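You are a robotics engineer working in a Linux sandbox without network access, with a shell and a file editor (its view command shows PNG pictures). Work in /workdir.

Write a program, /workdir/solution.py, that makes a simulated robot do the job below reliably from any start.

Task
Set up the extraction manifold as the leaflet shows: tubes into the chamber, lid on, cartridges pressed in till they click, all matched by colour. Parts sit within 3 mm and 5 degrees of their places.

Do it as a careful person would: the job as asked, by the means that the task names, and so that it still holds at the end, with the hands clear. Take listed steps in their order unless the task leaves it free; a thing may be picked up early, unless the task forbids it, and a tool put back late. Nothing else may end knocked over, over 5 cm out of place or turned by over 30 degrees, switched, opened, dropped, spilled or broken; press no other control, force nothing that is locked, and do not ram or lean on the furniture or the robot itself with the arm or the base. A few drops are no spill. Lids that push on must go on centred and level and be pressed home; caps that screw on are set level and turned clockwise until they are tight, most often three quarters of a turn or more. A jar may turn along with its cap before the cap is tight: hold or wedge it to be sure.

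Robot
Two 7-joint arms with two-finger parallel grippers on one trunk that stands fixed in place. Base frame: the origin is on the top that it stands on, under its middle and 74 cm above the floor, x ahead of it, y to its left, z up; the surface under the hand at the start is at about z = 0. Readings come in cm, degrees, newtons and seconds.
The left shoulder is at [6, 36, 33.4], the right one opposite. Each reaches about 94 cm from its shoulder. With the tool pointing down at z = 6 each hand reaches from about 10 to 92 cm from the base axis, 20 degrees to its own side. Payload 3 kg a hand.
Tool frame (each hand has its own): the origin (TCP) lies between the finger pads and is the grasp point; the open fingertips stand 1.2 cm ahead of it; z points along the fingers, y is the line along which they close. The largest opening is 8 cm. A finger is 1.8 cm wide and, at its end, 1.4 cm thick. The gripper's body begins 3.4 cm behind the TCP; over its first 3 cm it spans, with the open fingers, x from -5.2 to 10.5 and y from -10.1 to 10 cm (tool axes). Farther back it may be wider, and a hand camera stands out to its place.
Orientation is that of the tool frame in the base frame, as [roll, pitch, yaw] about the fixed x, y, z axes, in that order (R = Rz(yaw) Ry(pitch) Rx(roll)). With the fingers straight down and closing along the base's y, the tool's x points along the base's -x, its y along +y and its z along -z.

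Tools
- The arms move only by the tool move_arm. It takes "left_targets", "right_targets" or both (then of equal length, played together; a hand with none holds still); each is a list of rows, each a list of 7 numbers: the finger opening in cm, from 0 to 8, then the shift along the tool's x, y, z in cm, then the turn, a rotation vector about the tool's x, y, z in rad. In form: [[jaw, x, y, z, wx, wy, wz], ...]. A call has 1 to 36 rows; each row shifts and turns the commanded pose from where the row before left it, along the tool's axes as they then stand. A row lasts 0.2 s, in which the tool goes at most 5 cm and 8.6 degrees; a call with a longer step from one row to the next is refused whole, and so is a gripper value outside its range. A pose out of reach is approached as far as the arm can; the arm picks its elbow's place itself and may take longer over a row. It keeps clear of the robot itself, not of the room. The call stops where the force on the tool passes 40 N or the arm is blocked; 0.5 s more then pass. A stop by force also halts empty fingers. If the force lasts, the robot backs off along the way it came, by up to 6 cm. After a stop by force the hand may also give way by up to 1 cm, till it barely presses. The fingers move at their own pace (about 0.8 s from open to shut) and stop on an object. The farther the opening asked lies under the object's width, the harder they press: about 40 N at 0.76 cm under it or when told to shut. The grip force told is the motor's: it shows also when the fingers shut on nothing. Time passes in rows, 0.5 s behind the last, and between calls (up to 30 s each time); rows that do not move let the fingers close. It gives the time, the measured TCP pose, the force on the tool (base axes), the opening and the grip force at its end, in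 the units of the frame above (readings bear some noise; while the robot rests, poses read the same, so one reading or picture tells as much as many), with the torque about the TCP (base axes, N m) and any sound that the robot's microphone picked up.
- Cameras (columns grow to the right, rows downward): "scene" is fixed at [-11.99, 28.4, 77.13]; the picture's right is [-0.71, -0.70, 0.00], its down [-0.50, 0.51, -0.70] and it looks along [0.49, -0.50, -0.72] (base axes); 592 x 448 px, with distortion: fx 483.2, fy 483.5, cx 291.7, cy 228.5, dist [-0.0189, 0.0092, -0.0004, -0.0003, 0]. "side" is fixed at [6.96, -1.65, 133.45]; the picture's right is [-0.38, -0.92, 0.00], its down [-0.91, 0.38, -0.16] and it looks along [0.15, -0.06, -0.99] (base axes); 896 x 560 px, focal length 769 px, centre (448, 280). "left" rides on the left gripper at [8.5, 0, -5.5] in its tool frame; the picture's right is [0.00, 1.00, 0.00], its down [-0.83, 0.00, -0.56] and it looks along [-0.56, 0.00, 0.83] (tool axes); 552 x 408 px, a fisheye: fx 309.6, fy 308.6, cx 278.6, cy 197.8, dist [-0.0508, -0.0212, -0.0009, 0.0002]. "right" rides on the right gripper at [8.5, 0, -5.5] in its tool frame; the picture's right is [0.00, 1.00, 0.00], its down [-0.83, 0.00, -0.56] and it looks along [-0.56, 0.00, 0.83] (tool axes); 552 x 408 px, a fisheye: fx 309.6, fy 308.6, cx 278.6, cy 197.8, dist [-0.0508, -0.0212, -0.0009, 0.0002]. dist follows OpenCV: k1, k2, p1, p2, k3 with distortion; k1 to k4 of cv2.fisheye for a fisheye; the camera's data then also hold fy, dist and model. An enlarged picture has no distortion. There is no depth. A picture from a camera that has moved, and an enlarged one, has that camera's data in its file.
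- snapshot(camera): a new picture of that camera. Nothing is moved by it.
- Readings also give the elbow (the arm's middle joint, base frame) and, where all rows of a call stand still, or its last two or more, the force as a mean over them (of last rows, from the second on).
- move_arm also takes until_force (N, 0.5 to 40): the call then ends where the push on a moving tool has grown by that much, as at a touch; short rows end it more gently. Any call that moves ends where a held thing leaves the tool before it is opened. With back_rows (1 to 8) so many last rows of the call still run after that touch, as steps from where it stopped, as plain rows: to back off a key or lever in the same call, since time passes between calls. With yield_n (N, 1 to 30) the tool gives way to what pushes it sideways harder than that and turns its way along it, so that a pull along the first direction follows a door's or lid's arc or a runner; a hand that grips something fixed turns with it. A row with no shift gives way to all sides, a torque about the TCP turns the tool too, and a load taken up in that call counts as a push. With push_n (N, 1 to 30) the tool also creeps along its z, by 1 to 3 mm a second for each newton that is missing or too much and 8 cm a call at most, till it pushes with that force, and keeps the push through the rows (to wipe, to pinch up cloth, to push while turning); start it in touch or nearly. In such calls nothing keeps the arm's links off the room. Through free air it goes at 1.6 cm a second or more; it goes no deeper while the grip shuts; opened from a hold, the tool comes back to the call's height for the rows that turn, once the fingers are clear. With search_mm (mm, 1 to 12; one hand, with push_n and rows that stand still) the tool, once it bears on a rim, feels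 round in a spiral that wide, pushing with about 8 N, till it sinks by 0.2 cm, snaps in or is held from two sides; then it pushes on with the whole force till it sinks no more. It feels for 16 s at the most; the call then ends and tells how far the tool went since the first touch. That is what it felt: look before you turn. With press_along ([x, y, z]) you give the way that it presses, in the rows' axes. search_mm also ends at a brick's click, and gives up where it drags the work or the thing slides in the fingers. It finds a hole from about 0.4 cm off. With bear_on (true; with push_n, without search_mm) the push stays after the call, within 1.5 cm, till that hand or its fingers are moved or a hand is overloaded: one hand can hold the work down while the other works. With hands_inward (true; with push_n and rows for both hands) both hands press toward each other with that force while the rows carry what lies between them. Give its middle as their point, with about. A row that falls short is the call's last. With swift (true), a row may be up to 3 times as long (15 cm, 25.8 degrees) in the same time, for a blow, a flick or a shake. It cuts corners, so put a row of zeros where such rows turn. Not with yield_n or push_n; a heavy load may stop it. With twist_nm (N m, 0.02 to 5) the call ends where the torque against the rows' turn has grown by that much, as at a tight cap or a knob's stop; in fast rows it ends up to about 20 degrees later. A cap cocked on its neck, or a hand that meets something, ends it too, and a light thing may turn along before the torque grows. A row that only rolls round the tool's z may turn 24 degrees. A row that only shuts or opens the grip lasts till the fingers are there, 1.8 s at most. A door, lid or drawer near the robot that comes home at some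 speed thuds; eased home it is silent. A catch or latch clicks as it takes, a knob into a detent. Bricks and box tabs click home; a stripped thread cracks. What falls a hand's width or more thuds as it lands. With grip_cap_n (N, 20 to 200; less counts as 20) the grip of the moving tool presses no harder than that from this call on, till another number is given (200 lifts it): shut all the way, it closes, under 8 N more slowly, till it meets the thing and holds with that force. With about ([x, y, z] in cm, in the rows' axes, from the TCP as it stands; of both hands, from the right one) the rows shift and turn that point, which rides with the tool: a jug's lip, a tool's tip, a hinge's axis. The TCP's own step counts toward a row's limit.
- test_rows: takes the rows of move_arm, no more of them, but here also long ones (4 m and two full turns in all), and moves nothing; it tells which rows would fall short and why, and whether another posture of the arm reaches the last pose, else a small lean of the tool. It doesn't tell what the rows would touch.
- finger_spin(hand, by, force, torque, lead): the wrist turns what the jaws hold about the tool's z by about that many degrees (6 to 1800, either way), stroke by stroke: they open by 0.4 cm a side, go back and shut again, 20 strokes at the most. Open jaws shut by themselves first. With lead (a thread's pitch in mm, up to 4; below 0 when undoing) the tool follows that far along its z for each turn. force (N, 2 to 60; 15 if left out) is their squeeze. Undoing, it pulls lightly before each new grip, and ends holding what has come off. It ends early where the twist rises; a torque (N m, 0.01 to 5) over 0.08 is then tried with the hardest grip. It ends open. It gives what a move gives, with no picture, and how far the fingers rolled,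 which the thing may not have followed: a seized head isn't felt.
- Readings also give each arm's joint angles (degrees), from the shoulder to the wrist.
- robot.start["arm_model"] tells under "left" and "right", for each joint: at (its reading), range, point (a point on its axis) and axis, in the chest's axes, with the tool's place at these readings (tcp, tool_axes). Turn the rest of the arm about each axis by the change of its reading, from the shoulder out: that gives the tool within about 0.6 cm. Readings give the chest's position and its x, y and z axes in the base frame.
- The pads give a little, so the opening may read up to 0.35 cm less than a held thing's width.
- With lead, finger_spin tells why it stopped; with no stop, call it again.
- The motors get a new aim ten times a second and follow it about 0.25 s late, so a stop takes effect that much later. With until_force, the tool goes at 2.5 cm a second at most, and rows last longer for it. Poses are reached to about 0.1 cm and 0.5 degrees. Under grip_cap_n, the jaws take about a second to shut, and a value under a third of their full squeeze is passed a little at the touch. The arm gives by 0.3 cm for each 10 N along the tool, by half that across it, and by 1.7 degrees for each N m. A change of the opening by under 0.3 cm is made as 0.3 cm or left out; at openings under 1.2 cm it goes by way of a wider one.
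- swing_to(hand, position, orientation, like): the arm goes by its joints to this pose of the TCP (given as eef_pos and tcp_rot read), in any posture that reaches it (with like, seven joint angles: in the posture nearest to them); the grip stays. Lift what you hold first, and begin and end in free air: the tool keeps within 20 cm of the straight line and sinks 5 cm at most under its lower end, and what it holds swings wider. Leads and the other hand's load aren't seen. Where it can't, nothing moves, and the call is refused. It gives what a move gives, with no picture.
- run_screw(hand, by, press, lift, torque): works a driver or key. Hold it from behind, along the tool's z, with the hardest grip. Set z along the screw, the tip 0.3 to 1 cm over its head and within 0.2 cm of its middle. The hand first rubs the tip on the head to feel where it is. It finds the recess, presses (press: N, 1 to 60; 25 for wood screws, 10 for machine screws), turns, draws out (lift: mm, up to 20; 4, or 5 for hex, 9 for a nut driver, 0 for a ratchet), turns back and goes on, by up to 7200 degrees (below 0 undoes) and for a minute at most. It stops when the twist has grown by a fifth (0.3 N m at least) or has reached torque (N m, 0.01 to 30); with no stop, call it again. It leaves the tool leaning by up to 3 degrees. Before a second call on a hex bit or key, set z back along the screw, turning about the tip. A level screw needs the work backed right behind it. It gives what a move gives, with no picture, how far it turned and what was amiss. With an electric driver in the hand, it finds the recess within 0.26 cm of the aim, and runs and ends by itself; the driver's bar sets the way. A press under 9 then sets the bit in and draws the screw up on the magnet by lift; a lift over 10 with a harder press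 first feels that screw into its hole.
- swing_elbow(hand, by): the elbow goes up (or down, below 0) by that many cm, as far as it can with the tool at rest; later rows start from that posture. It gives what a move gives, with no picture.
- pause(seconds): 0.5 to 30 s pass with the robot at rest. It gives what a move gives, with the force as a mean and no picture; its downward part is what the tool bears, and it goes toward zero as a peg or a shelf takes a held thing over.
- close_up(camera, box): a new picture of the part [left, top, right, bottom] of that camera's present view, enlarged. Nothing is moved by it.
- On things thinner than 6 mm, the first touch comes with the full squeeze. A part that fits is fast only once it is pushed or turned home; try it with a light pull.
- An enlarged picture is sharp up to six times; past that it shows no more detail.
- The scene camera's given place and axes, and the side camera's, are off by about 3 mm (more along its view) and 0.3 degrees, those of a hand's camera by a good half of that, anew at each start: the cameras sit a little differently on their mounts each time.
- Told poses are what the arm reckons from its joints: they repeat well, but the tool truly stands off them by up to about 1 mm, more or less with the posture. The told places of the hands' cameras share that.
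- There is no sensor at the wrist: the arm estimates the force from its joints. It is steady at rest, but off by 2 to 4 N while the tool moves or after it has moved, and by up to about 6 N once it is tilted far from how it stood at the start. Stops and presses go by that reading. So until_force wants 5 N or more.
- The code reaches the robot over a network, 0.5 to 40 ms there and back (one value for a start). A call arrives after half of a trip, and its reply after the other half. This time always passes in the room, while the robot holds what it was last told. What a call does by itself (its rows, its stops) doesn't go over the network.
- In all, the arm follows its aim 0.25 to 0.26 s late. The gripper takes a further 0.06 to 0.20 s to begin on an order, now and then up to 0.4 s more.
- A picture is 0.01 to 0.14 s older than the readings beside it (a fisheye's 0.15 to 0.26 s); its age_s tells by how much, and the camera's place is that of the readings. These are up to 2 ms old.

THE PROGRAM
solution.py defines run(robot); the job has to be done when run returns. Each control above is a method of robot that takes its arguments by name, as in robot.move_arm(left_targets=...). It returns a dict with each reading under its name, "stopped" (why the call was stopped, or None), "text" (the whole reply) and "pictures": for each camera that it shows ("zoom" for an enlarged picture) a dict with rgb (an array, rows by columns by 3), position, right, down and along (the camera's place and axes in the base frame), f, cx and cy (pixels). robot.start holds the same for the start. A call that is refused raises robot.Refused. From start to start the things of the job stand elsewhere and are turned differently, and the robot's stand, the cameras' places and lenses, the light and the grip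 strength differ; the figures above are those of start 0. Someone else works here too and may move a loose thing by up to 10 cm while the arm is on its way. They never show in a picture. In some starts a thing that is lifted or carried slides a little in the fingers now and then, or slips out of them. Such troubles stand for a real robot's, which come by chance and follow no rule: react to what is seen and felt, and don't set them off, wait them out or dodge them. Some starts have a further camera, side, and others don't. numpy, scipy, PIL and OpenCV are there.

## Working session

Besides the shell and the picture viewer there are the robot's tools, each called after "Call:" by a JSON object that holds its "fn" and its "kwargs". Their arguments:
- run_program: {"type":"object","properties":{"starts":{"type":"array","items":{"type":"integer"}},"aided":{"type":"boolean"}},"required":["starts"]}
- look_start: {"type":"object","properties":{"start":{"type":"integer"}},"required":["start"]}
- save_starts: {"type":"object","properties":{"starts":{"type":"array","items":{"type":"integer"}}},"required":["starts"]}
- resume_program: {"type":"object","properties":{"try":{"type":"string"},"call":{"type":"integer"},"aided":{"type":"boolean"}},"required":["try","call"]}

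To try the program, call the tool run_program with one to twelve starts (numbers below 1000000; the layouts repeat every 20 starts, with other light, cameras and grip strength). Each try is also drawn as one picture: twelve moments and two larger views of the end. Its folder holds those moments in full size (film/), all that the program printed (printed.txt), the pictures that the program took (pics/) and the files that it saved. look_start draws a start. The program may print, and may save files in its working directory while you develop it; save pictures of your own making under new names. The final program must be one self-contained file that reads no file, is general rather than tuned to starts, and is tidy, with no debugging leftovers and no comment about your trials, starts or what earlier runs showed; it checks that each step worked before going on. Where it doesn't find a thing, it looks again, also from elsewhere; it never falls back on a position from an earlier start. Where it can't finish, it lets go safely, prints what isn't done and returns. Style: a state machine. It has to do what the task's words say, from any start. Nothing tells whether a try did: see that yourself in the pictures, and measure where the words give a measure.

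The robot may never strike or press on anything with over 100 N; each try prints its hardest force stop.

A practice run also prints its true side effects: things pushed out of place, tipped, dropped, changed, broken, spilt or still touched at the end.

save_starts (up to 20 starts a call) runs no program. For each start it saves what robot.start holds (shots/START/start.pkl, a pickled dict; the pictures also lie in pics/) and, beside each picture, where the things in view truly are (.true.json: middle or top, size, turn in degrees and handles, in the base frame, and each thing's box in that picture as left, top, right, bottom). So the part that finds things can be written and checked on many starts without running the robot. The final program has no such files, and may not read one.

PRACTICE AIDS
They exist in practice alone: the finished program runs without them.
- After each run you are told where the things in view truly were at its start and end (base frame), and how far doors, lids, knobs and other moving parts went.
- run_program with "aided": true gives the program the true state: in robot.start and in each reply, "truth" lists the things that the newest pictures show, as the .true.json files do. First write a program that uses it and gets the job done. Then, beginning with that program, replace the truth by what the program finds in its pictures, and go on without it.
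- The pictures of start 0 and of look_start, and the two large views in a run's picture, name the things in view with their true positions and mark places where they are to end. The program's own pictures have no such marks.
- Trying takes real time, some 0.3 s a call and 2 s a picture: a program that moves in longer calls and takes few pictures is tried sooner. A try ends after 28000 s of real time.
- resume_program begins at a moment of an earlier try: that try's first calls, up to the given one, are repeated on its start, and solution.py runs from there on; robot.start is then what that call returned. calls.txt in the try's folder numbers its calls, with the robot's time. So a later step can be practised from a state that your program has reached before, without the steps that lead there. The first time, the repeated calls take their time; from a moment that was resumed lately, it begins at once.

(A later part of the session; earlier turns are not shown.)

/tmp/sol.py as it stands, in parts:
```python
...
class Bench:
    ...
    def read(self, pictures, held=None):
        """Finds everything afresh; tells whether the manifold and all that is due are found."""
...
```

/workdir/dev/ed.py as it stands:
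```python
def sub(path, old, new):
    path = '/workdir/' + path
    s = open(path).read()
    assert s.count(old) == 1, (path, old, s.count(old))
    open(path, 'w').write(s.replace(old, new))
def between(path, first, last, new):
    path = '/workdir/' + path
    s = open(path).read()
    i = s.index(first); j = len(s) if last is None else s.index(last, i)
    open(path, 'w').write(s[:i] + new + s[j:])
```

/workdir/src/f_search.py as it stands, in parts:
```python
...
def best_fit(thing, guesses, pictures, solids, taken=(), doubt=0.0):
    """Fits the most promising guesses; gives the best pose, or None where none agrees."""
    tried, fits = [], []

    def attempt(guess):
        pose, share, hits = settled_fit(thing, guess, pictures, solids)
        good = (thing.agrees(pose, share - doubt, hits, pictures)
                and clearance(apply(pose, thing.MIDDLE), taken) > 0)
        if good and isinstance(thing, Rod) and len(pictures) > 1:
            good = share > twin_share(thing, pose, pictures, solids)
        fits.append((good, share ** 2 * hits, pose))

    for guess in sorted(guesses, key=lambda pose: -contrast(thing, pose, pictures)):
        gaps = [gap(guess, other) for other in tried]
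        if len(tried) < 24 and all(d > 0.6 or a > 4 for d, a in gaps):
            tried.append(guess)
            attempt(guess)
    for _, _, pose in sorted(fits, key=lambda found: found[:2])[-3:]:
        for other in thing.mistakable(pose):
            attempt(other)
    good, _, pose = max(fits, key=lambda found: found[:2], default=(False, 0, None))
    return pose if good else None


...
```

```bash
cd /workdir && cat dev/t_read.py && cat build.sh && cat src/e_things.py
```

```text
import sys;sys.path.insert(0,'/workdir/dev')
from t_twin import *
import time
def one(d):
    s=int(d.split('start')[1])%20;P=first_survey(d);b=Bench();t=time.time();ok=b.read(P);o=[]
    for th in b.things:
        if th is b.leaflet: continue
        T=S[s][th.name][0]
        if th.pose is None: o.append(th.name+' NONE')
        else:
            e=np.linalg.norm(apply(T,th.MIDDLE)-apply(th.pose,th.MIDDLE));a=tilt_between(T,th.pose)
            if e>1.0 or a>25: o.append(f'{th.name} {e:.1f}/{a:.0f}')
    if o or not ok: print(d[-12:],ok,o,flush=True)
    return time.time()-t
if __name__=='__main__':
    from multiprocessing import Pool
    D=[d for a in sys.argv[1:] for d in sorted(glob.glob(f'/workdir/runs/{a}*')) if os.path.exists(d+'/fits.pkl')]
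    T=Pool(2).map(one,D,1);print(len(T),np.percentile(T,[0,50,100]))
#!/bin/bash
cd /workdir
if [ "$1" = final ]; then cat src/*.py > /tmp/sol.py; else cat src/*.py dev/hooks.py > /tmp/sol.py; fi
(cd /tmp && python3 -c "import sol") && cp /tmp/sol.py solution.py && echo built $(wc -l < solution.py)


# --------------------------------------------------------------------------- the things

PLACES = {'red': -6.0, 'yellow': -2.0, 'green': 2.0, 'blue': 6.0}
RESTS, LOOSE = (0.5, 0.5, 0.06, 0.2, 0.2, 5), (0.7, 0.7, 0.7, 12, 12, 5)
NEAR_SEAT = 0.3, 0.3, 0.3, 3, 3, 1


class Pads:
    """The open finger pads as their own camera should see them."""

    def __init__(self, mount):
        rows = []
        for side in (1, -1):
            for a, b, outward in (((-0.88, 4.05, -0.52), (-0.88, 4.75, -0.52), (-1, 0, 0)),
                                  ((-0.88, 4.0, -0.48), (-0.88, 4.0, 0.05), (0, -1, 0)),
                                  ((0.88, 4.1, 0.99), (0.88, 4.75, 0.99), (0, 0, 1)),
                                  ((0.88, 4.955, -0.4), (0.88, 4.955, 0.75), (0, 1, 0)),
                                  ((-0.8, 4.82, -0.52), (0.7, 4.82, -0.52), (0, 1, 0))):
                a, b, outward = np.array([a, b, outward]) * [1, side, 1]
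                rows.append(line(apply(inv(mount), a), apply(inv(mount), b),
                                 outward @ mount[:3, :3], 'dark', 12))
        self.rows = np.vstack(rows)

    def outline(self, eye):
        return self.rows


class Thing:
    """Something on the bench: its pose once it is found, its outline and its solids."""
    MIDDLE, SHARE = (0, 0, 0), 0.35
    solids = ()
    doubt = 0.0  # how much better than usual a fit has to be to show that it has not moved

    def __init__(self, name, colour=None):
        self.name, self.colour, self.pose = name, colour, None

    def body(self):
        return [] if self.pose is None else placed(self.solids, self.pose)

    def screens(self):
        """Those of its solids that cannot be seen through."""
        return self.body()

    def skin(self):
        return np.vstack([solid.skin(0.9) for solid in self.solids])

    def settle(self, pose):
        """A guess of its pose set onto its support, and how far that may be off."""
        return flat(*pose[:2, 3], 0, yaw_of(pose)), RESTS

    def agrees(self, pose, share, hits, pictures):
        """Whether a fit is good enough to be believed."""
        return share > self.SHARE and hits > 25

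    def mistakable(self, pose):
        """Other poses in which it looks much the same."""
        return []


class Board(Thing):
    """A slate-blue plate with something standing on it."""
    TOP, HALF = 0.8, (0, 0)

    def outline(self, eye):
        return frame(*self.HALF, self.TOP - 0.1, 'slate')


class Holder(Board):
    HALF = 9.5, 4
    solids = [box((-9.5, 9.5), (-4, 4), (0, Board.TOP)), box((-8.5, 8.5), (-1.7, 1.7), (0, 3.4))]


class Tray(Board):
    HALF, PEGS = (10, 7.2), [(x, 5.2) for x in (-6.6, -2.2, 2.2, 6.6)]
    solids = ([box((-10, 10), (-7.2, 7.2), (0, Board.TOP))]
              + [cylinder(0.75, 0, 1.9, *peg) for peg in PEGS])

    def outline(self, eye):
        return np.vstack([super().outline(eye)]
                         + [arc((*peg, 1.9), 0.25, 'dark', count=6) for peg in self.PEGS])

    def mistakable(self, pose):
        return [pose @ turn('z', 180)]


class Leaflet(Thing):
    """Its frame is at its lower front edge, with x into the stand."""
    LEAN, WIDTH = 30, 42

    def span(self, low, high):
        """Covers wherever the sheet can reach, given the part of it that was seen."""
        sheet = box((-0.2, 12), (min(low, high - self.WIDTH) - 0.5,
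                                 max(high, low + self.WIDTH) + 0.5), (-1, 31))
        self.solids = [sheet.moved(turn('y', self.LEAN))]


class Chamber(Thing):
    RACK, RIM, SHARE = 4.62, 9.6, 0.3
    GAUGE = box((9, 13), (-2.4, 2.4), (3, 9))
    BRIM = ([box((-9.1, 9.1), (y - 0.4, y + 0.4), (9.3, 9.6)) for y in (-3.7, 3.7)]
            + [box((x - 0.4, x + 0.4), (-4.1, 4.1), (9.3, 9.6)) for x in (-8.7, 8.7)])
    doubt = 0.15
    solids = [box((-9, 9), (3.5, 4), (0, RIM)), box((-9, 9), (-4, -3.5), (0, RIM)),
              box((8.5, 9), (-4, 4), (0, RIM)), box((-9, -8.5), (-4, 4), (0, RIM)),
              box((-9.4, 9.4), (-4.4, 4.4), (0, 1)), GAUGE]

    def screens(self):
        return [] if self.pose is None else placed(self.BRIM, self.pose)

    def outline(self, eye):
        foot = frame(9.37, 4.37, 0.08, 'dark', count=20)
        rows = [foot[((eye - foot[:, :3]) * unit(foot[:, 6:9])).sum(1) > 1]]
        for colour, x in PLACES.items():
            rows += [arc((x, 0, self.RACK), 1.475, colour),
                     arc((x, 0, self.RACK), 1.0, colour, (-1, 0), count=12)]
        rows = np.vstack(rows)
        return np.vstack([rows[~self.GAUGE.hides(eye, rows[:, :3])],
                          frame(9.02, 4.02, 9.55, 'mint'), frame(8.38, 3.38, 9.55, 'mint', -1)])


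class Lid(Thing):
    """Its frame is under its lip. It is taken by two ports, the middle ones if they can be."""
    PLATE, BAR, PORT, PITCH = 1.4, 2.63, 3.57, 4.0
    SEAT, SHARE = 9.0, 0.5
    WIDTH, OPEN_TO_TAKE, OPEN_TO_LEAVE, SINK, SPINS = 5.4, 6.6, 6.4, 0.0, (0,)
    SNUG, SLID, PIVOTS = (0.06, 0.25, 0.25, 4, 1, 3), (0.1, 0.5, 0.4, 12, 2, 6), (-15, 15)
    VANTAGE, POISE, FOOT, TOLERANCE, SKEW = 10.5, 1.6, (0, 0, 0), 0.07, 1.2
    ENTERED, SEATED, PUSH = 0.4, 0.22, 22
    solids = ([box((-9, 9), (-4, 4), (0, PLATE)), box((-8, 8), (-1.3, 1.3), (PLATE, BAR))]
              + [cylinder(0.7, 2.6, 3.6, x) for x in PLACES.values()])

    def settle(self, pose):
        for support in (0, Board.TOP, self.SEAT):
            if abs(pose[2, 3] - support) < 0.25 and tilt_between(pose, np.eye(4)) < 1.2:
                return flat(*pose[:2, 3], support, yaw_of(pose)), RESTS
        return pose, LOOSE

    def perched(self):
        """Whether a corner stands so high that its lip has to be on the chamber's rim."""
        return self.body()[0].high[2] > self.SEAT + self.PLATE + 0.33

    def top_grips(self, lean):
        """Cost and grip of the ways to take it from above."""
        tips = 1.2 * np.cos(np.radians(lean)) + 0.9 * abs(np.sin(np.radians(lean)))
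        return [(6.0 * (x != 0), pointing_down((x, 0, self.BAR + 0.14 + tips), yaw, lean))
                for x in (0, -self.PITCH, self.PITCH) for yaw in (90, -90)]

    def centred(self, held):
        """Its pose in the tool's frame once the pads have shut on it."""
        return shift(0, self.PITCH * round(held[1, 3] / self.PITCH) - held[1, 3], 0) @ held

    def outline(self, eye):
        rows = [frame(9.05, 4.01, 1.23, 'any', count=6)]
        for colour, x in PLACES.items():
            port = Barrel(eye, 0.672, x)
            rows += [port.rear(self.PORT, 1, colour), port.front(self.BAR, -1, colour),
                     port.sides(self.BAR, self.PORT, colour, 3)]
        return np.vstack(rows)


class Rod(Thing):
    """A tube or a cartridge. Its frame is at its mouth, with z out of it."""
    RADIUS, STORED = 0.8, 8.3
    WIDTH, OPEN_TO_TAKE, SPINS = 1.6, 3.2, range(0, 360, 15)
    SNUG, SLID = (0.08, 0.04, 0.25, 0.6, 3, 1), (0.4, 0.04, 0.3, 0.6, 10, 1)
    PIVOTS = -27, -19, -10, 10, 19, 27

    def settle(self, pose):
        return pose, (0.5, 0.5, 0.1, 2, 2, 1) if pose[2, 2] > 0.98 else (*LOOSE[:5], 1)

    def top_grips(self, lean):
        """Cost and grip of the ways to take it from above."""
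        return [(0.0, pointing_down((0, 0, -self.GRIP), 0, lean))]

    def centred(self, held):
        """Its pose in the tool's frame once the pads have shut on it."""
        axis, depth = held[:3, 2], held[:3, 2] @ held[:3, 3]
        x, _, z = apply(held, [0, 0, -depth])
        return shift(x, 0, z) @ turn('y', np.degrees(np.arctan2(*axis[::2]))) @ shift(0, 0, depth)

    def mistakable(self, pose):
        middle = shift(*self.MIDDLE)
        return [] if pose[2, 2] > 0.7 else [pose @ middle @ turn('x', 180) @ inv(middle)]

    def agrees(self, pose, share, hits, pictures):
        band = apply(pose, self.MIDDLE)
        misses = (np.cross(band - p.eye, p.rays(p.patches(self.colour))) for p in pictures)
        return (super().agrees(pose, share, hits, pictures)
                and any((np.linalg.norm(miss, axis=1) < 1.1).any() for miss in misses))


class Tube(Rod):
    LENGTH, BAND = 7.5, (-2.27, -0.73)
    MIDDLE, SEAT, SHARE = (0, 0, -1.5), 8.55, 0.42
    GRIP, OPEN_TO_LEAVE, SINK = 0.4, 2.2, 0.0
    VANTAGE, POISE, FOOT, TOLERANCE, SKEW = 10.5, 4.6, (0, 0, -LENGTH), 0.12, 2.0
    ENTERED, SEATED, PUSH = 3.2, 0.4, 12
    solids = [cylinder(Rod.RADIUS, -LENGTH, 0)]

    def outline(self, eye):
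        band, glass = Barrel(eye, 0.805), Barrel(eye, 0.76)
        low, high = self.BAND
        ball = (0.8 - self.LENGTH) * UP
        view = unit(eye - ball)
        side = unit(np.cross(UP, view))
        angles = np.linspace(-1.2, 1.2, 9)[:, None]
        spokes = np.cos(angles) * np.cross(side, view) + np.sin(angles) * side
        return np.vstack([band.sides(low, high, self.colour, 8),
                          band.front(low, -1, self.colour), band.front(high, 1, self.colour),
                          arc((0, 0, 0), 0.78, 'any', count=16), glass.sides(ball[2], low, 'any'),
                          edges(ball + 0.76 * spokes, np.cross(view, spokes), spokes, 'any')])


class Cartridge(Rod):
    LENGTH, BAND, BODY = 7.3, (-3.4, -1.45), -6.4
    MIDDLE, SEAT, SHARE = (0, 0, -2.4), 10.05, 0.52
    GRIP, OPEN_TO_LEAVE, SINK = 1.4, 2.8, 0.3
    VANTAGE, POISE, FOOT, TOLERANCE, SKEW = 4.0, 1.35, (0, 0, -LENGTH), 0.07, 2.0
    FLANGE = cylinder(1.05, -0.2, 0)
    solids = [FLANGE, cylinder(Rod.RADIUS, BODY, 0), cylinder(0.2, -LENGTH, BODY)]

    def outline(self, eye):
        band, body, flange, tip = (Barrel(eye, radius) for radius in (0.795, 0.795, 1.053, 0.19))
        low, high = self.BAND
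        barrel = np.vstack([band.sides(low, high, self.colour, 8),
                            band.front(low, -1, self.colour), band.front(high, 1, self.colour),
                            body.sides(self.BODY, low, 'any'), body.front(self.BODY, -1, 'any')])
        nose = tip.sides(-self.LENGTH, self.BODY, 'any', 6)
        rows = [barrel[~self.FLANGE.hides(eye, barrel[:, :3], 0.05)],
                nose[~self.solids[1].hides(eye, nose[:, :3], 0.05)], flange.front(-0.05, 1, 'any')]
        if eye[2] > 0.19 * np.hypot(*eye[:2]):
            rows += [arc((0, 0, 0), 0.62, 'dark', count=16), flange.rear(-0.05, 1, 'any')]
        return np.vstack(rows)
```

```bash
cd /workdir && cat src/d_pictures.py src/h_bench.py && cat dev/t_twin.py | head -40
```

```text
# --------------------------------------------------------------------------- pictures

COLOURS = ('blue', 'green', 'yellow', 'red')
TINTS = {'blue': (-0.3, -0.7, 1.0), 'green': (-0.7, 1.0, -0.3), 'yellow': (0.5, 0.5, -1.0),
         'red': (1.0, -0.7, -0.3), 'mint': (-2.0, 2.0, 0.0), 'light': (0.5, 0.5, 0.5),
         'dark': (-0.5, -0.5, -0.5), 'slate': (-1.2, -0.4, 0.8), 'any': (0.6, 0.6, 0.6)}
HUES = {'blue': (206, 240), 'green': (108, 155), 'yellow': (30, 58), 'red': (350, 378)}
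FAINTEST = {'blue': 40, 'green': 22, 'yellow': 34, 'red': 38}


def edges(points, tangents, outward, tint):
    """Points of an outline; the tint is stronger on their inner side, 'any' on either."""
    columns = np.broadcast_arrays(points, tangents, outward, np.array(TINTS[tint]))
    return np.c_[np.hstack(columns), np.full(len(points), tint == 'any')]


def line(a, b, outward, tint, count=8):
    along_it = ((np.arange(count) + 0.5) / count)[:, None]
    return edges(a + along_it * np.subtract(b, a), np.subtract(b, a), outward, tint)


def arc(centre, radius, tint, outward=(1, 0), middle=0.0, half=np.pi, count=24):
    """Part of a level circle; outward is given as (away from the centre, up)."""
    count = int(round(count * half / np.pi))
    angles = middle + half * (2 * np.arange(count) + 1 - count) / max(count, 1)
    spokes = np.stack([np.cos(angles), np.sin(angles), 0 * angles], 1)
    return edges(centre + radius * spokes, np.cross(UP, spokes),
                 outward[0] * spokes + outward[1] * UP, tint)


def frame(x, y, z, tint, outward=1, count=14):
    """A level rectangle by its half sizes."""
    corners = np.array([[x, y, z], [-x, y, z], [-x, -y, z], [x, -y, z]])
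    return np.vstack([line(a, b, outward * (a + b) * [1, 1, 0], tint, count)
                      for a, b in zip(corners, np.roll(corners, 1, 0))])


class Barrel:
    """The lines that an upright cylinder shows to an eye."""

    def __init__(self, eye, radius, x=0.0):
        self.radius, self.foot = radius, np.array([x, 0.0, 0.0])
        self.facing = np.arctan2(eye[1], eye[0] - x)
        self.half = np.arccos(min(1.0, radius / (np.hypot(eye[0] - x, eye[1]) + 1e-9)))

    def sides(self, low, high, tint, count=6):
        spokes = [np.array([np.cos(a), np.sin(a), 0]) for a in
                  (self.facing - self.half, self.facing + self.half)]
        return np.vstack([line(self.foot + self.radius * s + low * UP,
                               self.foot + self.radius * s + high * UP, s, tint,
                               count * (self.half > 0.3)) for s in spokes])

    def front(self, z, up, tint):
        return arc(self.foot + z * UP, self.radius, tint, (0, up), self.facing, 0.85 * self.half)

    def rear(self, z, up, tint):
        return arc(self.foot + z * UP, self.radius, tint, (0, up), self.facing + np.pi,
                   np.pi - 1.1 * self.half)


class Picture:
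    """An enlarged, white-balanced picture with the camera's pose and what blocks its view."""

    def __init__(self, data, pose, gains, blockers=()):
        self.rgb = data['rgb'].astype(np.float32) * np.float32(gains)
        self.pose, self.back, self.eye = pose, inv(pose), pose[:3, 3]
        self.focal, self.centre = data['f'], np.array([data['cx'], data['cy']]) - 0.5
        self.blockers = list(blockers)
        self.patches = functools.cache(self.find_patches)

    def project(self, points):
        local = apply(self.back, points)
        return self.centre + self.focal * local[..., :2] / np.maximum(local[..., 2:], 1e-3)

    def rays(self, pixels):
        local = np.c_[(pixels - self.centre) / self.focal, np.ones(len(pixels))]
        return unit(local @ self.pose[:3, :3].T)

    def on_level(self, pixels, height):
        rays = self.rays(pixels)
        return self.eye + rays * (height - self.eye[2]) / np.minimum(rays[:, 2:], -1e-3)

    def shows(self, points, solids=()):
        pixels = self.project(points)
        shown = ((pixels > 4) & (pixels < np.array(self.rgb.shape[1::-1]) - 5)).all(1)
        for solid in [*self.blockers, *solids]:
            if shown.any():
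                shown[shown] = ~solid.hides(self.eye, points[shown], 0.04)
        return shown

    def colour_at(self, points):
        pixels = self.project(points).astype(np.float32)
        return cv2.remap(self.rgb, pixels[..., 0], pixels[..., 1], cv2.INTER_LINEAR,
                         borderMode=cv2.BORDER_REPLICATE)

    def find_patches(self, colour):
        """The middles of the patches of one colour."""
        hue, saturation, value = cv2.split(cv2.cvtColor(
            cv2.GaussianBlur(self.rgb, (0, 0), 1.0), cv2.COLOR_RGB2HSV))
        first, last = HUES[colour]
        chroma = saturation * value * ((hue - first) % 360 < last - first)
        found = []
        for least in FAINTEST[colour] * np.array([1, 1.6, 2.3]):
            mask = (chroma > least).astype(np.uint8)
            _, _, stats, middles = cv2.connectedComponentsWithStats(mask)
            area = stats[1:, cv2.CC_STAT_AREA] / self.focal ** 2
            found.append(middles[1:][(area > 1e-4) & (area < 0.1)])
        return np.vstack(found)

    def trace(self, thing, pose, solids):
        """The visible points of a thing's outline, the direction across it, and its tints."""
        rows = thing.outline(apply(inv(pose), self.eye))
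        points = apply(pose, rows[:, :3])
        across = unit(np.cross(points - self.eye, rows[:, 3:6] @ pose[:3, :3].T))
        across *= np.sign((across * (rows[:, 6:9] @ pose[:3, :3].T)).sum(1))[:, None]
        shown = self.shows(points, solids)
        return points[shown], across[shown], rows[shown, 9:12], rows[shown, 12] > 0

    def profiles(self, trace, offsets):
        points, across, tints, _ = trace
        colours = self.colour_at(points[:, None] + offsets[..., None] * across[:, None])
        return (colours * tints[:, None]).sum(-1)

    def match(self, trace, reach):
        """Offsets from an outline to the best edges, their strength, and cm to a pixel."""
        grain = np.linalg.norm(trace[0] - self.eye, axis=1) / self.focal
        steps = np.linspace(-1, 1, 25)
        reach = np.maximum(reach, 5 * grain)
        fall = -4 * gaussian_filter1d(self.profiles(trace, reach[:, None] * steps), 1.6, order=1,
                                      mode='nearest')
        fall = np.where(trace[3][:, None], np.abs(fall), fall)
        peaks = (fall[:, 1:-1] >= fall[:, :-2]) & (fall[:, 1:-1] >= fall[:, 2:])
        best = 1 + np.argmax(peaks * fall[:, 1:-1] * (1 - 0.6 * steps[1:-1] ** 2), 1)
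        before, peak, after = (fall[np.arange(len(best)), best + i] for i in (-1, 0, 1))
        between = np.clip((before - after) / np.minimum(before - 2 * peak + after, -1e-6), -1, 1)
        strength = np.clip((peak * peaks.any(1) - 4) / 14, 0, 1)
        return reach * (steps[best] + between / 24), strength, reach, grain


def contrast(thing, pose, pictures):
    """A quick measure of how well a thing at this pose agrees with the pictures' colours."""
    total = 0.0
    for picture in pictures:
        trace = picture.trace(thing, pose, ())
        if len(trace[0]):
            inner, outer = picture.profiles(trace, np.array([[-0.22, 0.22]])).T
            step = np.where(trace[3], 0.5 * np.abs(inner - outer), inner - outer)
            total += (np.clip(step / 40, -1, 1) - 0.1).sum()
    return total


def fit(thing, guess, pictures, slack, solids=(), reach=0.5):
    """Lays a thing's outline on the edges in the pictures.

    The slack tells how far off the guess may be, along and about its own axes. Gives the
    pose, the share of the visible outline that lies on edges, and that number of points.
    """
    prior = np.diag(1 / np.r_[slack[:3], np.radians(slack[3:])] ** 2)
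    views = []
    for picture in pictures:
        points = picture.trace(thing, guess, ())[0]
        if len(points):
            views.append((picture, [solid for solid in solids
                                    if solid.hides(picture.eye, points[::4], 1.0).any()]))
    pose, hits, count = guess, 0.0, 0
    for span in reach * np.array([1, 0.7, 0.4, 0.2, 0.1, 0.05]):
        found = []
        for picture, in_the_way in views:
            trace = picture.trace(thing, pose, in_the_way)
            if len(trace[0]):
                found.append(np.column_stack([*trace[:2], *picture.match(trace, span)]))
        if not found:
            return guess, 0.0, 0.0
        found = np.vstack(found)
        points, across = apply(inv(pose), found[:, :3]), found[:, 3:6] @ pose[:3, :3]
        offset, strength, width, grain = found[:, 6:].T
        slope = np.c_[across, np.cross(points, across)]
        drift, step = step_between(guess, pose), np.zeros(6)
        for softness in (0.6, 0.4, 0.25, 0.25):
            miss = (offset - slope @ step) / (softness * width)
            weight = strength / (1 + miss ** 2) ** 2 / (0.3 * width + 0.01) ** 2
            step = np.linalg.solve(slope.T * weight @ slope + prior,
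                                   slope.T * weight @ offset - prior @ drift)
        pose = pose @ twist(step)
        hits = (strength / (1 + ((offset - slope @ step) / (1.2 * grain + 0.02)) ** 4)).sum()
        count = len(offset)
    return pose, hits / count, hits


# --------------------------------------------------------------------------- the bench

FIXTURES = [box((-20, 120), (-100, 100), (-10, 0)), box((-5, 8), (-5, 5), (0, 70)),
            cylinder(11.7, 0, 40, 6, 36), cylinder(11.7, 0, 40, 6, -36)]


class Bench:
    """What is known of the things on the bench."""

    def __init__(self):
        self.chamber, self.lid = Chamber('chamber'), Lid('lid')
        self.leaflet = Leaflet('leaflet')
        self.tubes = [Tube(f'{colour} tube', colour) for colour in COLOURS]
        self.cartridges = [Cartridge(f'{colour} cartridge', colour) for colour in COLOURS]
        self.tray, self.holder = Tray('tray'), Holder('tube holder')
        self.parts = [*self.tubes, self.lid, *self.cartridges]
        self.things = [self.chamber, self.leaflet, self.tray, self.holder, *self.parts]
        self.placed, self.done = set(), set()
        self.decoys = collections.defaultdict(list)
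        self.lost = True

    def due(self):
        """The parts of the first step that is not finished."""
        for step in (self.tubes, [self.lid], self.cartridges):
            if left := [part for part in step if part not in self.done]:
                return left
        return []

    def base(self):
        """What shows where the manifold stands."""
        return self.lid if self.lid in self.done else self.chamber

    def seat(self, part):
        """Where a part belongs."""
        if part is self.lid:
            return self.chamber.pose @ shift(0, 0, part.SEAT)
        base = self.lid if part in self.cartridges else self.chamber
        return base.pose @ shift(PLACES[part.colour], 0, part.SEAT)

    def in_place(self, part, within=0.35):
        """Whether a part is at its seat; a cartridge is judged by its tip, which snaps in."""
        seat = self.seat(part)
        point, tilt = (part.FOOT, 20) if isinstance(part, Cartridge) else (part.MIDDLE, 6)
        distance = np.linalg.norm(apply(part.pose, point) - apply(seat, point))
        perched = part is self.lid and part.perched()
        return distance < within and tilt_between(part.pose, seat) < tilt and not perched

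    def bodies(self, *but):
        return [solid for thing in self.things if thing not in but for solid in thing.body()]

    def obstacles(self, *but):
        return FIXTURES + self.bodies(*but)

    def occluders(self, thing):
        return [solid for other in self.things if other is not thing for solid in other.screens()]

    def deck(self):
        """The height of the tallest loose thing, wherever it may stand by now."""
        if self.placed & set(self.cartridges):
            return Lid.SEAT + Cartridge.SEAT
        return Lid.SEAT + Lid.PORT if self.lid in self.placed else Chamber.RIM

    def guesses(self, thing, pictures):
        screen = self.leaflet.body()
        if thing is self.chamber:
            heights = thing.RACK, Tube.SEAT + Tube.MIDDLE[2]
            return [pose for z in heights for pose in row_guesses(pictures, 0, z, screen)]
        if thing is self.lid:
            levels = [(z, 3.3) for z in (0, Board.TOP, 2.0, thing.SEAT, thing.SEAT + 0.6)]
            if thing in self.done:
                levels = [(thing.SEAT, 3.3), (thing.SEAT, Cartridge.SEAT + Cartridge.MIDDLE[2])]
            return [pose for level in levels for pose in row_guesses(pictures, *level, screen)]
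        if isinstance(thing, Board):
            return board_guesses(pictures, thing, self.tray.body() if thing is self.holder else [])
        return rod_guesses(pictures, thing, screen + self.look_alikes(thing))

    def look_alikes(self, rod):
        """Solids round whatever else bears the colour of this tube or cartridge."""
        twin = self.cartridges[COLOURS.index(rod.colour)]
        likes = [(self.lid, cylinder(1.0, 2.3, 3.9, PLACES[rod.colour])),
                 (self.chamber, box((-9.3, 9.3), (-4.3, 4.3), (0, Chamber.RIM))),
                 (twin, cylinder(1.1, -4, -0.8))]
        return self.decoys[rod] + [solid.moved(thing.pose) for thing, solid in likes
                                   if thing is not rod and thing.pose is not None]

    def locate(self, thing, pictures):
        """Measures a thing where it was last; tells whether it is still there."""
        pose = best_fit(thing, [thing.pose], pictures, self.occluders(thing), doubt=thing.doubt)
        if pose is None:
            thing.doubt /= 2
        return self.put(thing, pose)

    def search(self, thing, pictures):
        """Looks for a thing anywhere in the pictures; tells whether it is found."""
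        guesses = [*self.guesses(thing, pictures)] + ([] if thing.pose is None else [thing.pose])
        taken = self.look_alikes(thing) if isinstance(thing, Rod) else []
        pose = best_fit(thing, guesses, pictures, self.occluders(thing), taken)
        if pose is None and taken and thing in self.due() and self.base().pose is not None:
            holes = [self.base().pose @ shift(x, 0, thing.SEAT + 0.2) for x in PLACES.values()]
            pose = best_fit(thing, holes, pictures, self.occluders(thing))
        return self.put(thing, pose)

    def sunk(self, points):
        """How deep points seem to lie in the bench or in a board."""
        ground = np.zeros(len(points))
        for board in (self.tray, self.holder):
            if board.pose is not None:
                beyond = np.abs(apply(inv(board.pose), points)[:, :2]) - board.HALF
                ground[beyond.max(1) < -0.4] = board.TOP
        return (ground - points[:, 2]).max()

    def put(self, thing, pose):
        """Notes a thing's pose, if there is one; what is already assembled goes with it."""
        if pose is None:
            return False
        if isinstance(thing, Rod) and pose[2, 2] < 0.7:
            pose = raised(pose, np.clip(self.sunk(apply(pose, thing.skin)), 0, 0.35))
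        thing.pose = pose
        if thing is self.base():
            if thing is self.lid and gap(pose, self.seat(thing))[0] > 0.7:
                self.chamber.pose = flat(*pose[:2, 3], 0, yaw_of(pose))
            for part in self.done - {self.lid}:
                part.pose = self.seat(part)
        return True

    def read(self, pictures, held=None):
        """Finds everything afresh; tells whether the manifold and all that is due are found."""
        find_leaflet(self.leaflet, pictures)
        things = [self.lid, self.chamber, *self.cartridges, self.tray, self.holder, *self.tubes]
        loose = set(things) - self.done - {self.chamber, held}
        for thing in loose:
            thing.pose = None
        found = [thing for thing in things
                 if (thing in loose or thing is self.base()) and self.search(thing, pictures)]
        self.lost = self.base() not in found
        wanted = [] if held else [self.leaflet, *self.due()]
        return not self.lost and all(thing.pose is not None for thing in wanted)
import sys;sys.path.insert(0,'/workdir/dev')
from lib import *
import re
S=load('/tmp/survey2.pkl')
def first_survey(d):
    m=re.search(r'  read \[([\d, ]+)\]',open(d+'/log.txt').read())
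    return [rpic(d,int(n)) for n in m[1].split(',')]
def one(d):
    s=int(d.split('start')[1])%20
    try: P=first_survey(d)
    except Exception as e: return []
    b=Bench();out=[]
    b.lid.pose=S[s]['lid'][0];b.chamber.pose=S[s]['chamber'][0]
    for t,c in zip(b.tubes,b.cartridges):
        for true in (t,c):
            T=S[s][true.name][0];band=apply(T,true.MIDDLE);row=[d[-12:],true.name,T[2,2]>.7]
            for model in (t,c):
                best=(0,0,0)
                G=[shift(*T[:2,3],model.STORED)] if T[2,2]>.7 else [T@shift(0,0,true.MIDDLE[2]-model.MIDDLE[2])]
                G+=model.mistakable(G[0])
                for g in G:
                    g,slack=model.settle(g);so=b.occluders(model)
                    p,sh,h=fit(model,g,P,slack,so)
                    if sh>.6*model.SHARE and gap(g,p)[0]>.25: p,sh,h=fit(model,p,P,slack,so)
                    best=max(best,(sh,h,p[2,3]))
                row+=list(best)
            out.append(row)
    return out
if __name__=='__main__':
    from multiprocessing import Pool
    D=[d for d in sorted(glob.glob('/workdir/runs/0[34]*_start*')) if os.path.exists(d+'/fits.pkl') and d.split('/')[-1][:3] in ('030','031','037','038','042')]
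    R=sum(Pool(2).map(one,D,1),[]);pickle.dump(R,open('/tmp/twin.pkl','wb'))
    for kind in ('tube','cartridge'):
        for up in (True,False):
            X=[r for r in R if kind in r[1] and r[2]==up]
            if not X: continue
            A=np.array([r[3:] for r in X]);pc=lambda v:np.percentile(v,[0,2,10,50,90,98,100]).round(2)
            print(kind,'standing' if up else 'lying',len(X));print('  tube share',pc(A[:,0]),'z',pc(A[:,2]));print('  cart share',pc(A[:,3]),'z',pc(A[:,5]));print('  tube/cart',pc(A[:,0]/(A[:,3]+1e-3)))
```

```bash
cd /workdir && cat src/k_job.py
```

```text
# --------------------------------------------------------------------------- the job

State = enum.Enum('State', 'PREPARE SURVEY CHOOSE INSPECT FETCH SET_DOWN HAND_OVER ALIGN LOWER '
                           'FEEL PRESS LIFT_OFF LET_GO WITHDRAW CHECK RESEAT RECOVER GIVE_UP '
                           'FINISH END')
SETBACKS_A_PART, SETBACKS_IN_ALL = 7, 24
SWINGS = sorted(itertools.product(range(-4, 5), (-1, 0, 1)),  # pitch and roll, the least first
                key=lambda swing: np.hypot(swing[0] / 1.8, swing[1]))
PRESSES = (20, 1.0), (30, 1.5), (36, 3.0)  # force, and how far past the seat the hand aims


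class Job:
    """The state machine. Each state is a method that gives the next state or raises Trouble."""

    def __init__(self, robot):
        readings = dict(robot.start)
        self.arms = [Arm(robot, hand, readings) for hand in ('right', 'left')]
        self.bench = Bench()
        self.planner = Planner(self.bench, self.arms)
        self.pilot = Pilot(self.bench, self.planner)
        self.arm = self.part = self.pick = self.spin = None
        self.pictures, self.presses, self.in_doubt = [], [], True
        self.rounds = itertools.cycle(SURVEY_ROUNDS)
        self.setbacks, self.entries = collections.Counter(), collections.Counter()
        self.attempt = 0

    def run(self):
        state = State.PREPARE
        while state is not State.END:
            self.entries[state, self.part] += 1
            self.attempt = self.entries[state, self.part]
            try:
                state = getattr(self, state.name.lower())()
            except Exception as trouble:
                print(f'{state.name.lower()}: {trouble}')
                state = self.after_trouble(state, trouble)
        left = [part.name for part in self.bench.parts if part not in self.bench.done]
        print('Not done: ' + ', '.join(left) + '.' if left else 'The manifold is set up.')

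    def after_trouble(self, state, trouble):
        if state in (State.GIVE_UP, State.FINISH):
            return State(state.value + 1)
        if isinstance(trouble, OutOfReach):
            self.planner.shun(trouble.arm, trouble.pose)
        self.in_doubt |= not isinstance(trouble, OutOfReach)
        self.setbacks[self.part] += 1
        spent = (self.setbacks[self.part] > SETBACKS_A_PART
                 or sum(self.setbacks.values()) > SETBACKS_IN_ALL)
        return State.GIVE_UP if spent else State.RECOVER

    @property
    def loaded(self):
        return next((arm for arm in self.arms if arm.part is not None), None)

    def prepare(self):
        """Both hands go up and out of the way."""
        for arm in self.arms:
            arm.follow([raised(arm.pose, max(0.0, 48 - arm.pose[2, 3]))])
        for arm in sorted(self.arms, key=lambda arm: -arm.side * arm.pose[1, 3]):
            self.pilot.park(arm)
        return State.SURVEY

    def survey(self):
        """Looks over the whole bench, and again from elsewhere while something is missing."""
        bench, loaded, pictures = self.bench, self.loaded, []
        for _ in SURVEY_ROUNDS:
            view = next(self.rounds)
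            for arm in [loaded] if loaded else sorted(self.arms, key=lambda arm: arm.parked):
                pictures += self.pilot.overview(arm, *view)
            if bench.read(pictures, loaded and loaded.part):
                break
        else:
            bench.decoys.clear()
        if bench.lost:
            raise Trouble('the chamber is not found')
        self.in_doubt = False
        return State.CHOOSE

    def choose(self):
        """Goes on with what is held, or plans the easiest part of the step that is due."""
        if self.loaded:
            self.arm = self.loaded
            if from_the_top(inv(self.arm.held)):
                return State.ALIGN
            return State.SET_DOWN if self.pick.regrip else State.HAND_OVER
        due = self.bench.due()
        if not due:
            return State.FINISH
        found = [part for part in due if part.pose is not None]
        for part in found:
            if self.bench.in_place(part):
                self.part = part
                return State.CHECK
        for group in ([part for part in found if part.pose[2, 2] > 0.8], found):
            self.pick = cheapest([self.planner.pick(part) for part in group])[1]
            if self.pick is not None:
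                self.arm, self.part = self.pick.arm, self.pick.part
                return State.INSPECT
        self.part = (found or due)[0]
        if found:
            self.planner.dare()
        raise Trouble(f'the {self.part.name} ' + ('cannot be reached' if found else 'is not found'))

    def confirm(self, thing, pictures, within):
        """Measures a thing anew; it has to be about where it was."""
        before = apply(thing.pose, thing.MIDDLE)
        if (not self.bench.locate(thing, pictures)
                or np.linalg.norm(apply(thing.pose, thing.MIDDLE) - before) > within):
            raise Unseen(f'the {thing.name} is not where it was')

    def inspect(self):
        """Measures the part from close by, and for a lying one also what lies round it."""
        bench, part = self.bench, self.part
        lying = not from_the_top(self.pick.grip)
        hover = self.planner.aloft(drawn_back(part.pose @ self.pick.grip, RUN_UP), hand_skin(8.0))
        self.pictures = self.pilot.two_views(self.arm, hover, apply(part.pose, part.skin),
                                             4.0 if lying else 1.5)
        if not (bench.locate(part, self.pictures) or lying and bench.search(part, self.pictures)):
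            if lying:
                bench.decoys[part].append(cylinder(4, 0, 3, *apply(part.pose, part.MIDDLE)[:2]))
            raise Trouble(f'the {part.name} is not where it was')
        if bench.in_place(part):
            return State.CHECK
        if lying:
            for thing in (bench.tray, *bench.due()):
                if thing is not part and thing.pose is not None:
                    bench.locate(thing, self.pictures)
            self.pick = self.planner.pick(part)[1]
            if self.pick is None:
                self.planner.dare()
                raise Trouble(f'the {part.name} cannot be reached')
            self.arm = self.pick.arm
        return State.FETCH

    def take(self):
        """Comes down on the part, looks once more, and shuts the fingers on it."""
        arm, part, grip, opening, width, _ = self.pick
        tool = part.pose @ grip
        start = raised(drawn_back(tool, RUN_UP), 1.0)
        self.pilot.travel(arm, self.planner.aloft(start, hand_skin(opening)), opening)
        arm.rehearse(start, drawn_back(tool, RUN_UP), tool)
        try:
            arm.creep(start)
            picture = arm.look(apply(part.pose, part.skin))
            if self.attempt % 3:
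                self.confirm(part, [picture], 0.6)
            self.confirm(part, self.pictures + [picture], 0.6)
            tool = part.pose @ grip
            arm.creep(drawn_back(tool, RUN_UP), tool)
            arm.grasp(part, width)
        except Trouble:
            self.planner.shun(arm, tool)
            raise

    def fetch(self):
        """Takes the part and lifts it, unless it is a cartridge that only lacks its click."""
        self.take()
        if isinstance(self.part, Cartridge) and self.bench.in_place(self.part, 1.0):
            self.presses = list(PRESSES)
            return State.PRESS
        self.arm.follow([raised(self.arm.pose, 3.0)], 0.6)
        self.pilot.rise(self.arm)
        return State.CHOOSE

    def set_down(self):
        """Lays what is held on a clear part of the bench."""
        arm = self.loaded
        tool = self.planner.clear_spot(arm)
        if tool is None:
            raise Trouble(f'there is no room to put the {arm.part.name} down')
        self.pilot.travel(arm, self.planner.aloft(tool, arm.skin()))
        arm.creep(raised(tool, 1.2))
        arm.press(1.8, 5, 0.1)
        arm.release(min(8.0, arm.width + 1.4))
        arm.creep(raised(arm.pose, 3.0))
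        if self.attempt > 4:
            raise Trouble(f'no good grip on the {self.part.name} is found')
        return State.CHOOSE

    def hand_over(self):
        """The other hand takes the rod from the top, as it has to be held to go in."""
        giver, taker, rod = self.arm, self.planner.other(self.arm), self.part
        grip = self.planner.receiving(taker, rod)[1]
        poses = None if grip is None else self.planner.meeting(giver, rod, giver.held, grip)[1]
        if poses is None or self.attempt % 3 == 0:
            return State.SET_DOWN
        giving, taking = poses
        grip = inv(giving @ giver.held) @ taking
        self.pilot.travel(giver, giving)
        self.pilot.travel(taker, drawn_back(taking, STAND_OFF), rod.OPEN_TO_TAKE, alone=False)
        pictures = []
        for arm, other, back in ((giver, taker, None), (taker, giver, None), (taker, giver, 3.2)):
            if back is not None:
                self.measure_offered(rod, pictures, (0.3, 0.15, 0.3, 1, 4, 1))
                taker.creep(drawn_back(rod.pose @ grip, back))
            pictures.append(arm.look(apply(rod.pose, rod.skin)))
            pictures[-1].blockers += other.body()
        self.measure_offered(rod, pictures[1:], (0.15, 0.15, 0.15, 1, 1, 1))
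        taker.creep(drawn_back(rod.pose @ grip, RUN_UP), rod.pose @ grip)
        taker.grasp(rod, rod.WIDTH)
        giver.release(rod.OPEN_TO_TAKE)
        giver.follow([drawn_back(giver.pose, STAND_OFF)], 1.0)
        return State.CHOOSE

    def measure_offered(self, rod, pictures, slack):
        pose, share, hits = fit(rod, rod.pose, pictures, slack, reach=0.7)
        if not rod.agrees(pose, share, hits, pictures):
            raise Trouble(f'the {rod.name} is not seen in the other hand')
        rod.pose = pose

    def aim(self, height):
        """The tool's pose that holds the part this high over its seat."""
        seat = self.bench.seat(self.part)
        return raised(seat @ turn('z', self.spin) @ inv(self.arm.held), height)

    def sight(self, within):
        """Measures the held part and the manifold in one picture."""
        arm, part, base = self.arm, self.part, self.bench.base()
        picture = arm.look(np.vstack([apply(thing.pose, thing.skin) for thing in (part, base)]))
        arm.refit(picture, self.bench.chamber.screens())
        self.confirm(base, [picture], within)

    def align(self):
        """Carries the part to the manifold and lines it up just over its seat."""
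        arm, part = self.arm, self.part
        self.spin = self.planner.placing(arm, part, arm.held)[1]
        if self.spin is None or self.attempt % 6 == 0:
            return State.SET_DOWN
        self.pilot.travel(arm, self.planner.aloft(self.aim(part.VANTAGE), arm.skin()))
        self.sight(1.0)
        arm.rehearse(self.aim(0))
        arm.creep(self.aim(arm.part.pose[2, 3] - self.bench.seat(part)[2, 3]), self.aim(part.POISE))
        for _ in range(3):
            if part is self.bench.lid:
                arm.refit(arm.look(apply(part.pose, part.skin)))
            else:
                self.sight(0.4)
            seat = self.bench.seat(part)
            foot = apply(inv(seat) @ part.pose, part.FOOT)
            if np.hypot(*foot[:2]) < part.TOLERANCE and tilt_between(part.pose, seat) < part.SKEW:
                break
            arm.creep(self.aim(part.POISE + 0.3), self.aim(part.POISE))
        return State.FEEL if isinstance(part, Cartridge) else State.LOWER

    def height(self):
        return self.part.pose[2, 3] - self.bench.seat(self.part)[2, 3]

    def lower(self):
        """Lowers a tube or the lid until it touches, and pushes it down the rest of the way."""
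        arm, part = self.arm, self.part
        if not arm.press(self.height() + 0.9, 6, 0.2)['stopped'] or self.height() > part.ENTERED:
            return State.LIFT_OFF
        if part is self.bench.lid or self.height() > 0.15:
            arm.press(self.height() + 1.2, part.PUSH, 0.1)
        return State.LET_GO if self.height() < part.SEATED else State.LIFT_OFF

    def tap(self, pose):
        """Sets the cartridge's tip down lightly under a pose; gives the height where it stops."""
        lifted = raised(self.arm.pose, 0.25)
        over = raised(pose, lifted[2, 3] - pose[2, 3])
        self.arm.follow([lifted, over, over], 0.5)
        self.arm.press(self.height() + 0.3, 10, 0.07)
        return self.height()

    def feel(self):
        """Taps the rim of the port, then swings the tip about its middle till it sinks in."""
        arm, poised = self.arm, self.arm.pose
        arm.clicked, self.presses = False, list(PRESSES)
        rim = self.tap(poised @ shift(0, 0.42, 0))
        for pitch, roll in SWINGS if 0.62 < rim < 1.1 else ():
            sunk = rim - self.tap(poised @ turn('y', pitch) @ turn('x', roll))
            if arm.clicked or sunk > 0.15:
                return State.PRESS
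            if sunk < -0.2:
                break
        return State.LET_GO if arm.clicked else State.LIFT_OFF

    def press(self):
        """Rights the cartridge about its tip and presses it, harder each time, till it clicks.

        A tip that has entered the port sticks there, and drawing it back would lift the lid.
        """
        arm, part, deep = self.arm, self.part, self.height() < 0.15
        if arm.clicked:
            return State.LET_GO
        with contextlib.suppress(Unseen):
            self.sight(0.4)
        port = apply(self.bench.seat(part), part.FOOT) + self.height() * UP
        if deep and np.linalg.norm(apply(part.pose, part.FOOT) - port) > 0.55:
            return State.LIFT_OFF
        if not self.presses:
            return State.LET_GO if self.bench.in_place(part, 0.7) else State.LIFT_OFF
        tilt = np.cross(unit(part.pose[:3, 3] - port), UP)
        if np.linalg.norm(tilt) > 0.015 and 0.25 < self.height() < 0.75:
            arm.follow([shift(*port) @ twist(np.r_[0, 0, 0, tilt]) @ shift(*-port) @ arm.pose])
        force, further = self.presses.pop(0)
        arm.press(self.height() + further, force, 0.07)
        return State.PRESS

    def lift_off(self):
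        """Lifts a part that has missed its seat, to line it up anew."""
        self.arm.follow([raised(self.arm.pose, 1.0 + max(0.0, -self.height()))], 0.5)
        if self.attempt % 3 == 0:
            raise Trouble(f'the {self.part.name} does not go in')
        return State.ALIGN

    def let_go(self):
        """Opens the fingers; round a cartridge they first sink, so as not to drag its flange."""
        arm, part = self.arm, self.part
        self.bench.placed.add(part)
        if part.SINK:
            arm.release(part.WIDTH + 0.2)
            arm.follow([raised(arm.pose, -part.SINK)])
        arm.release(part.OPEN_TO_LEAVE)
        return State.WITHDRAW

    def withdraw(self):
        """Lifts the open fingers away; if a flange comes along, they go back and step aside."""
        arm, part, low = self.arm, self.part, self.arm.pose
        if isinstance(part, Cartridge) and self.attempt % 4:
            rest = raised(self.bench.seat(part), max(0.0, self.height()))
            arm.creep(raised(low, rest[2, 3] - low[2, 3] - 0.42))
            pictures = [arm.look(apply(rest, part.skin))]
            pose, share, hits = fit(part, raised(rest, 0.15), pictures, NEAR_SEAT)
            if part.agrees(pose, share, hits, pictures) and pose[2, 3] - rest[2, 3] > 0.13:
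                aside = np.clip((inv(arm.pose) @ pose)[1, 3], -0.5, 0.5)
                arm.follow([low, low @ shift(0, aside, 0)], 0.3)
                return State.WITHDRAW
        arm.creep(raised(low, 3.7))
        return State.CHECK

    def check(self):
        """Looks whether the part sits in its place now that the hand has let go."""
        bench, part, base = self.bench, self.part, self.bench.base()
        view = self.planner.viewpoint(part)
        if view is None:
            raise Trouble(f'the {part.name} cannot be looked at')
        points = np.vstack([apply(thing.pose, thing.skin) for thing in (part, base)])
        pictures = self.pictures = self.pilot.two_views(*view, points)
        if part is not bench.lid:
            self.confirm(base, pictures, 1.0)
        if base is bench.lid:
            bench.put(base, fit(base, base.pose, pictures, NEAR_SEAT, bench.occluders(base))[0])
        part.pose, share, hits = fit(part, bench.seat(part), pictures, NEAR_SEAT,
                                     bench.occluders(part))
        if not (part.agrees(part.pose, 1.2 * share, hits, pictures) and bench.in_place(part)):
            raise Trouble(f'the {part.name} does not sit in its place')
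        bench.done.add(part)
        bench.put(part, part.pose if part is bench.lid else bench.seat(part))
        self.planner.daring = 0.0
        return State.RESEAT if base is bench.lid and base.perched() else State.CHOOSE

    def reseat(self):
        """Draws the lid off the rim into its seat, with its highest cartridge as a handle."""
        bench, lid = self.bench, self.bench.lid
        part = self.part = max(bench.done & set(bench.cartridges), key=lambda c: c.pose[2, 3])
        bench.done.remove(part)
        self.pick = self.planner.pick(part)[1]
        if self.pick is None or self.attempt > 4:
            raise Trouble('the lid rests on the rim')
        arm = self.arm = self.pick.arm
        self.take()
        port = PLACES[part.colour], 0, 0
        way = apply(bench.seat(lid), port) - apply(lid.pose, port)
        arm.follow([shift(*1.25 * way[:2], 0) @ arm.pose], 0.1)
        arm.press(0.6 - way[2], 15, 0.07)
        arm.follow([shift(*-0.25 * way[:2], 0) @ arm.pose], 0.1)
        bench.put(lid, bench.seat(lid))
        return State.LET_GO

    def recover(self):
        """Draws the hands clear, so that the bench can be looked over again."""
        for arm in sorted(self.arms, key=lambda arm: arm.part is not None):
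            if not arm.parked:
                if arm.part is None:
                    arm.follow([drawn_back(arm.pose, 3.5)], 1.0)
                self.pilot.park(arm)
        return State.SURVEY if self.in_doubt else State.CHOOSE

    def give_up(self):
        self.recover()
        if self.loaded:
            self.set_down()
        return State.FINISH

    def finish(self):
        for arm in self.arms:
            if arm.part is None:
                self.pilot.park(arm)
        return State.END


def run(robot):
    Job(robot).run()
```

```bash
cd /workdir && export OMP_NUM_THREADS=1 OPENBLAS_NUM_THREADS=1 && python3 - <<'E'
exec(open('dev/ed.py').read())
sub('src/e_things.py',"    MIDDLE, SHARE = (0, 0, 0), 0.35\n    solids = ()","    MIDDLE, SHARE, GUESSES = (0, 0, 0), 0.35, 24\n    solids = ()")
sub('src/e_things.py',"    TOP, HALF = 0.8, (0, 0)\n","    TOP, HALF, GUESSES = 0.8, (0, 0), 60\n")
sub('src/f_search.py',"if len(tried) < 24 and all(","if len(tried) < thing.GUESSES and all(")
E
./build.sh && time python3 dev/t_read.py 037 038 042
```

```text
built 2074
36 [12.263 21.942 29.009]
real	6m46.032s
user	12m55.024s
sys	0m3.503s
```

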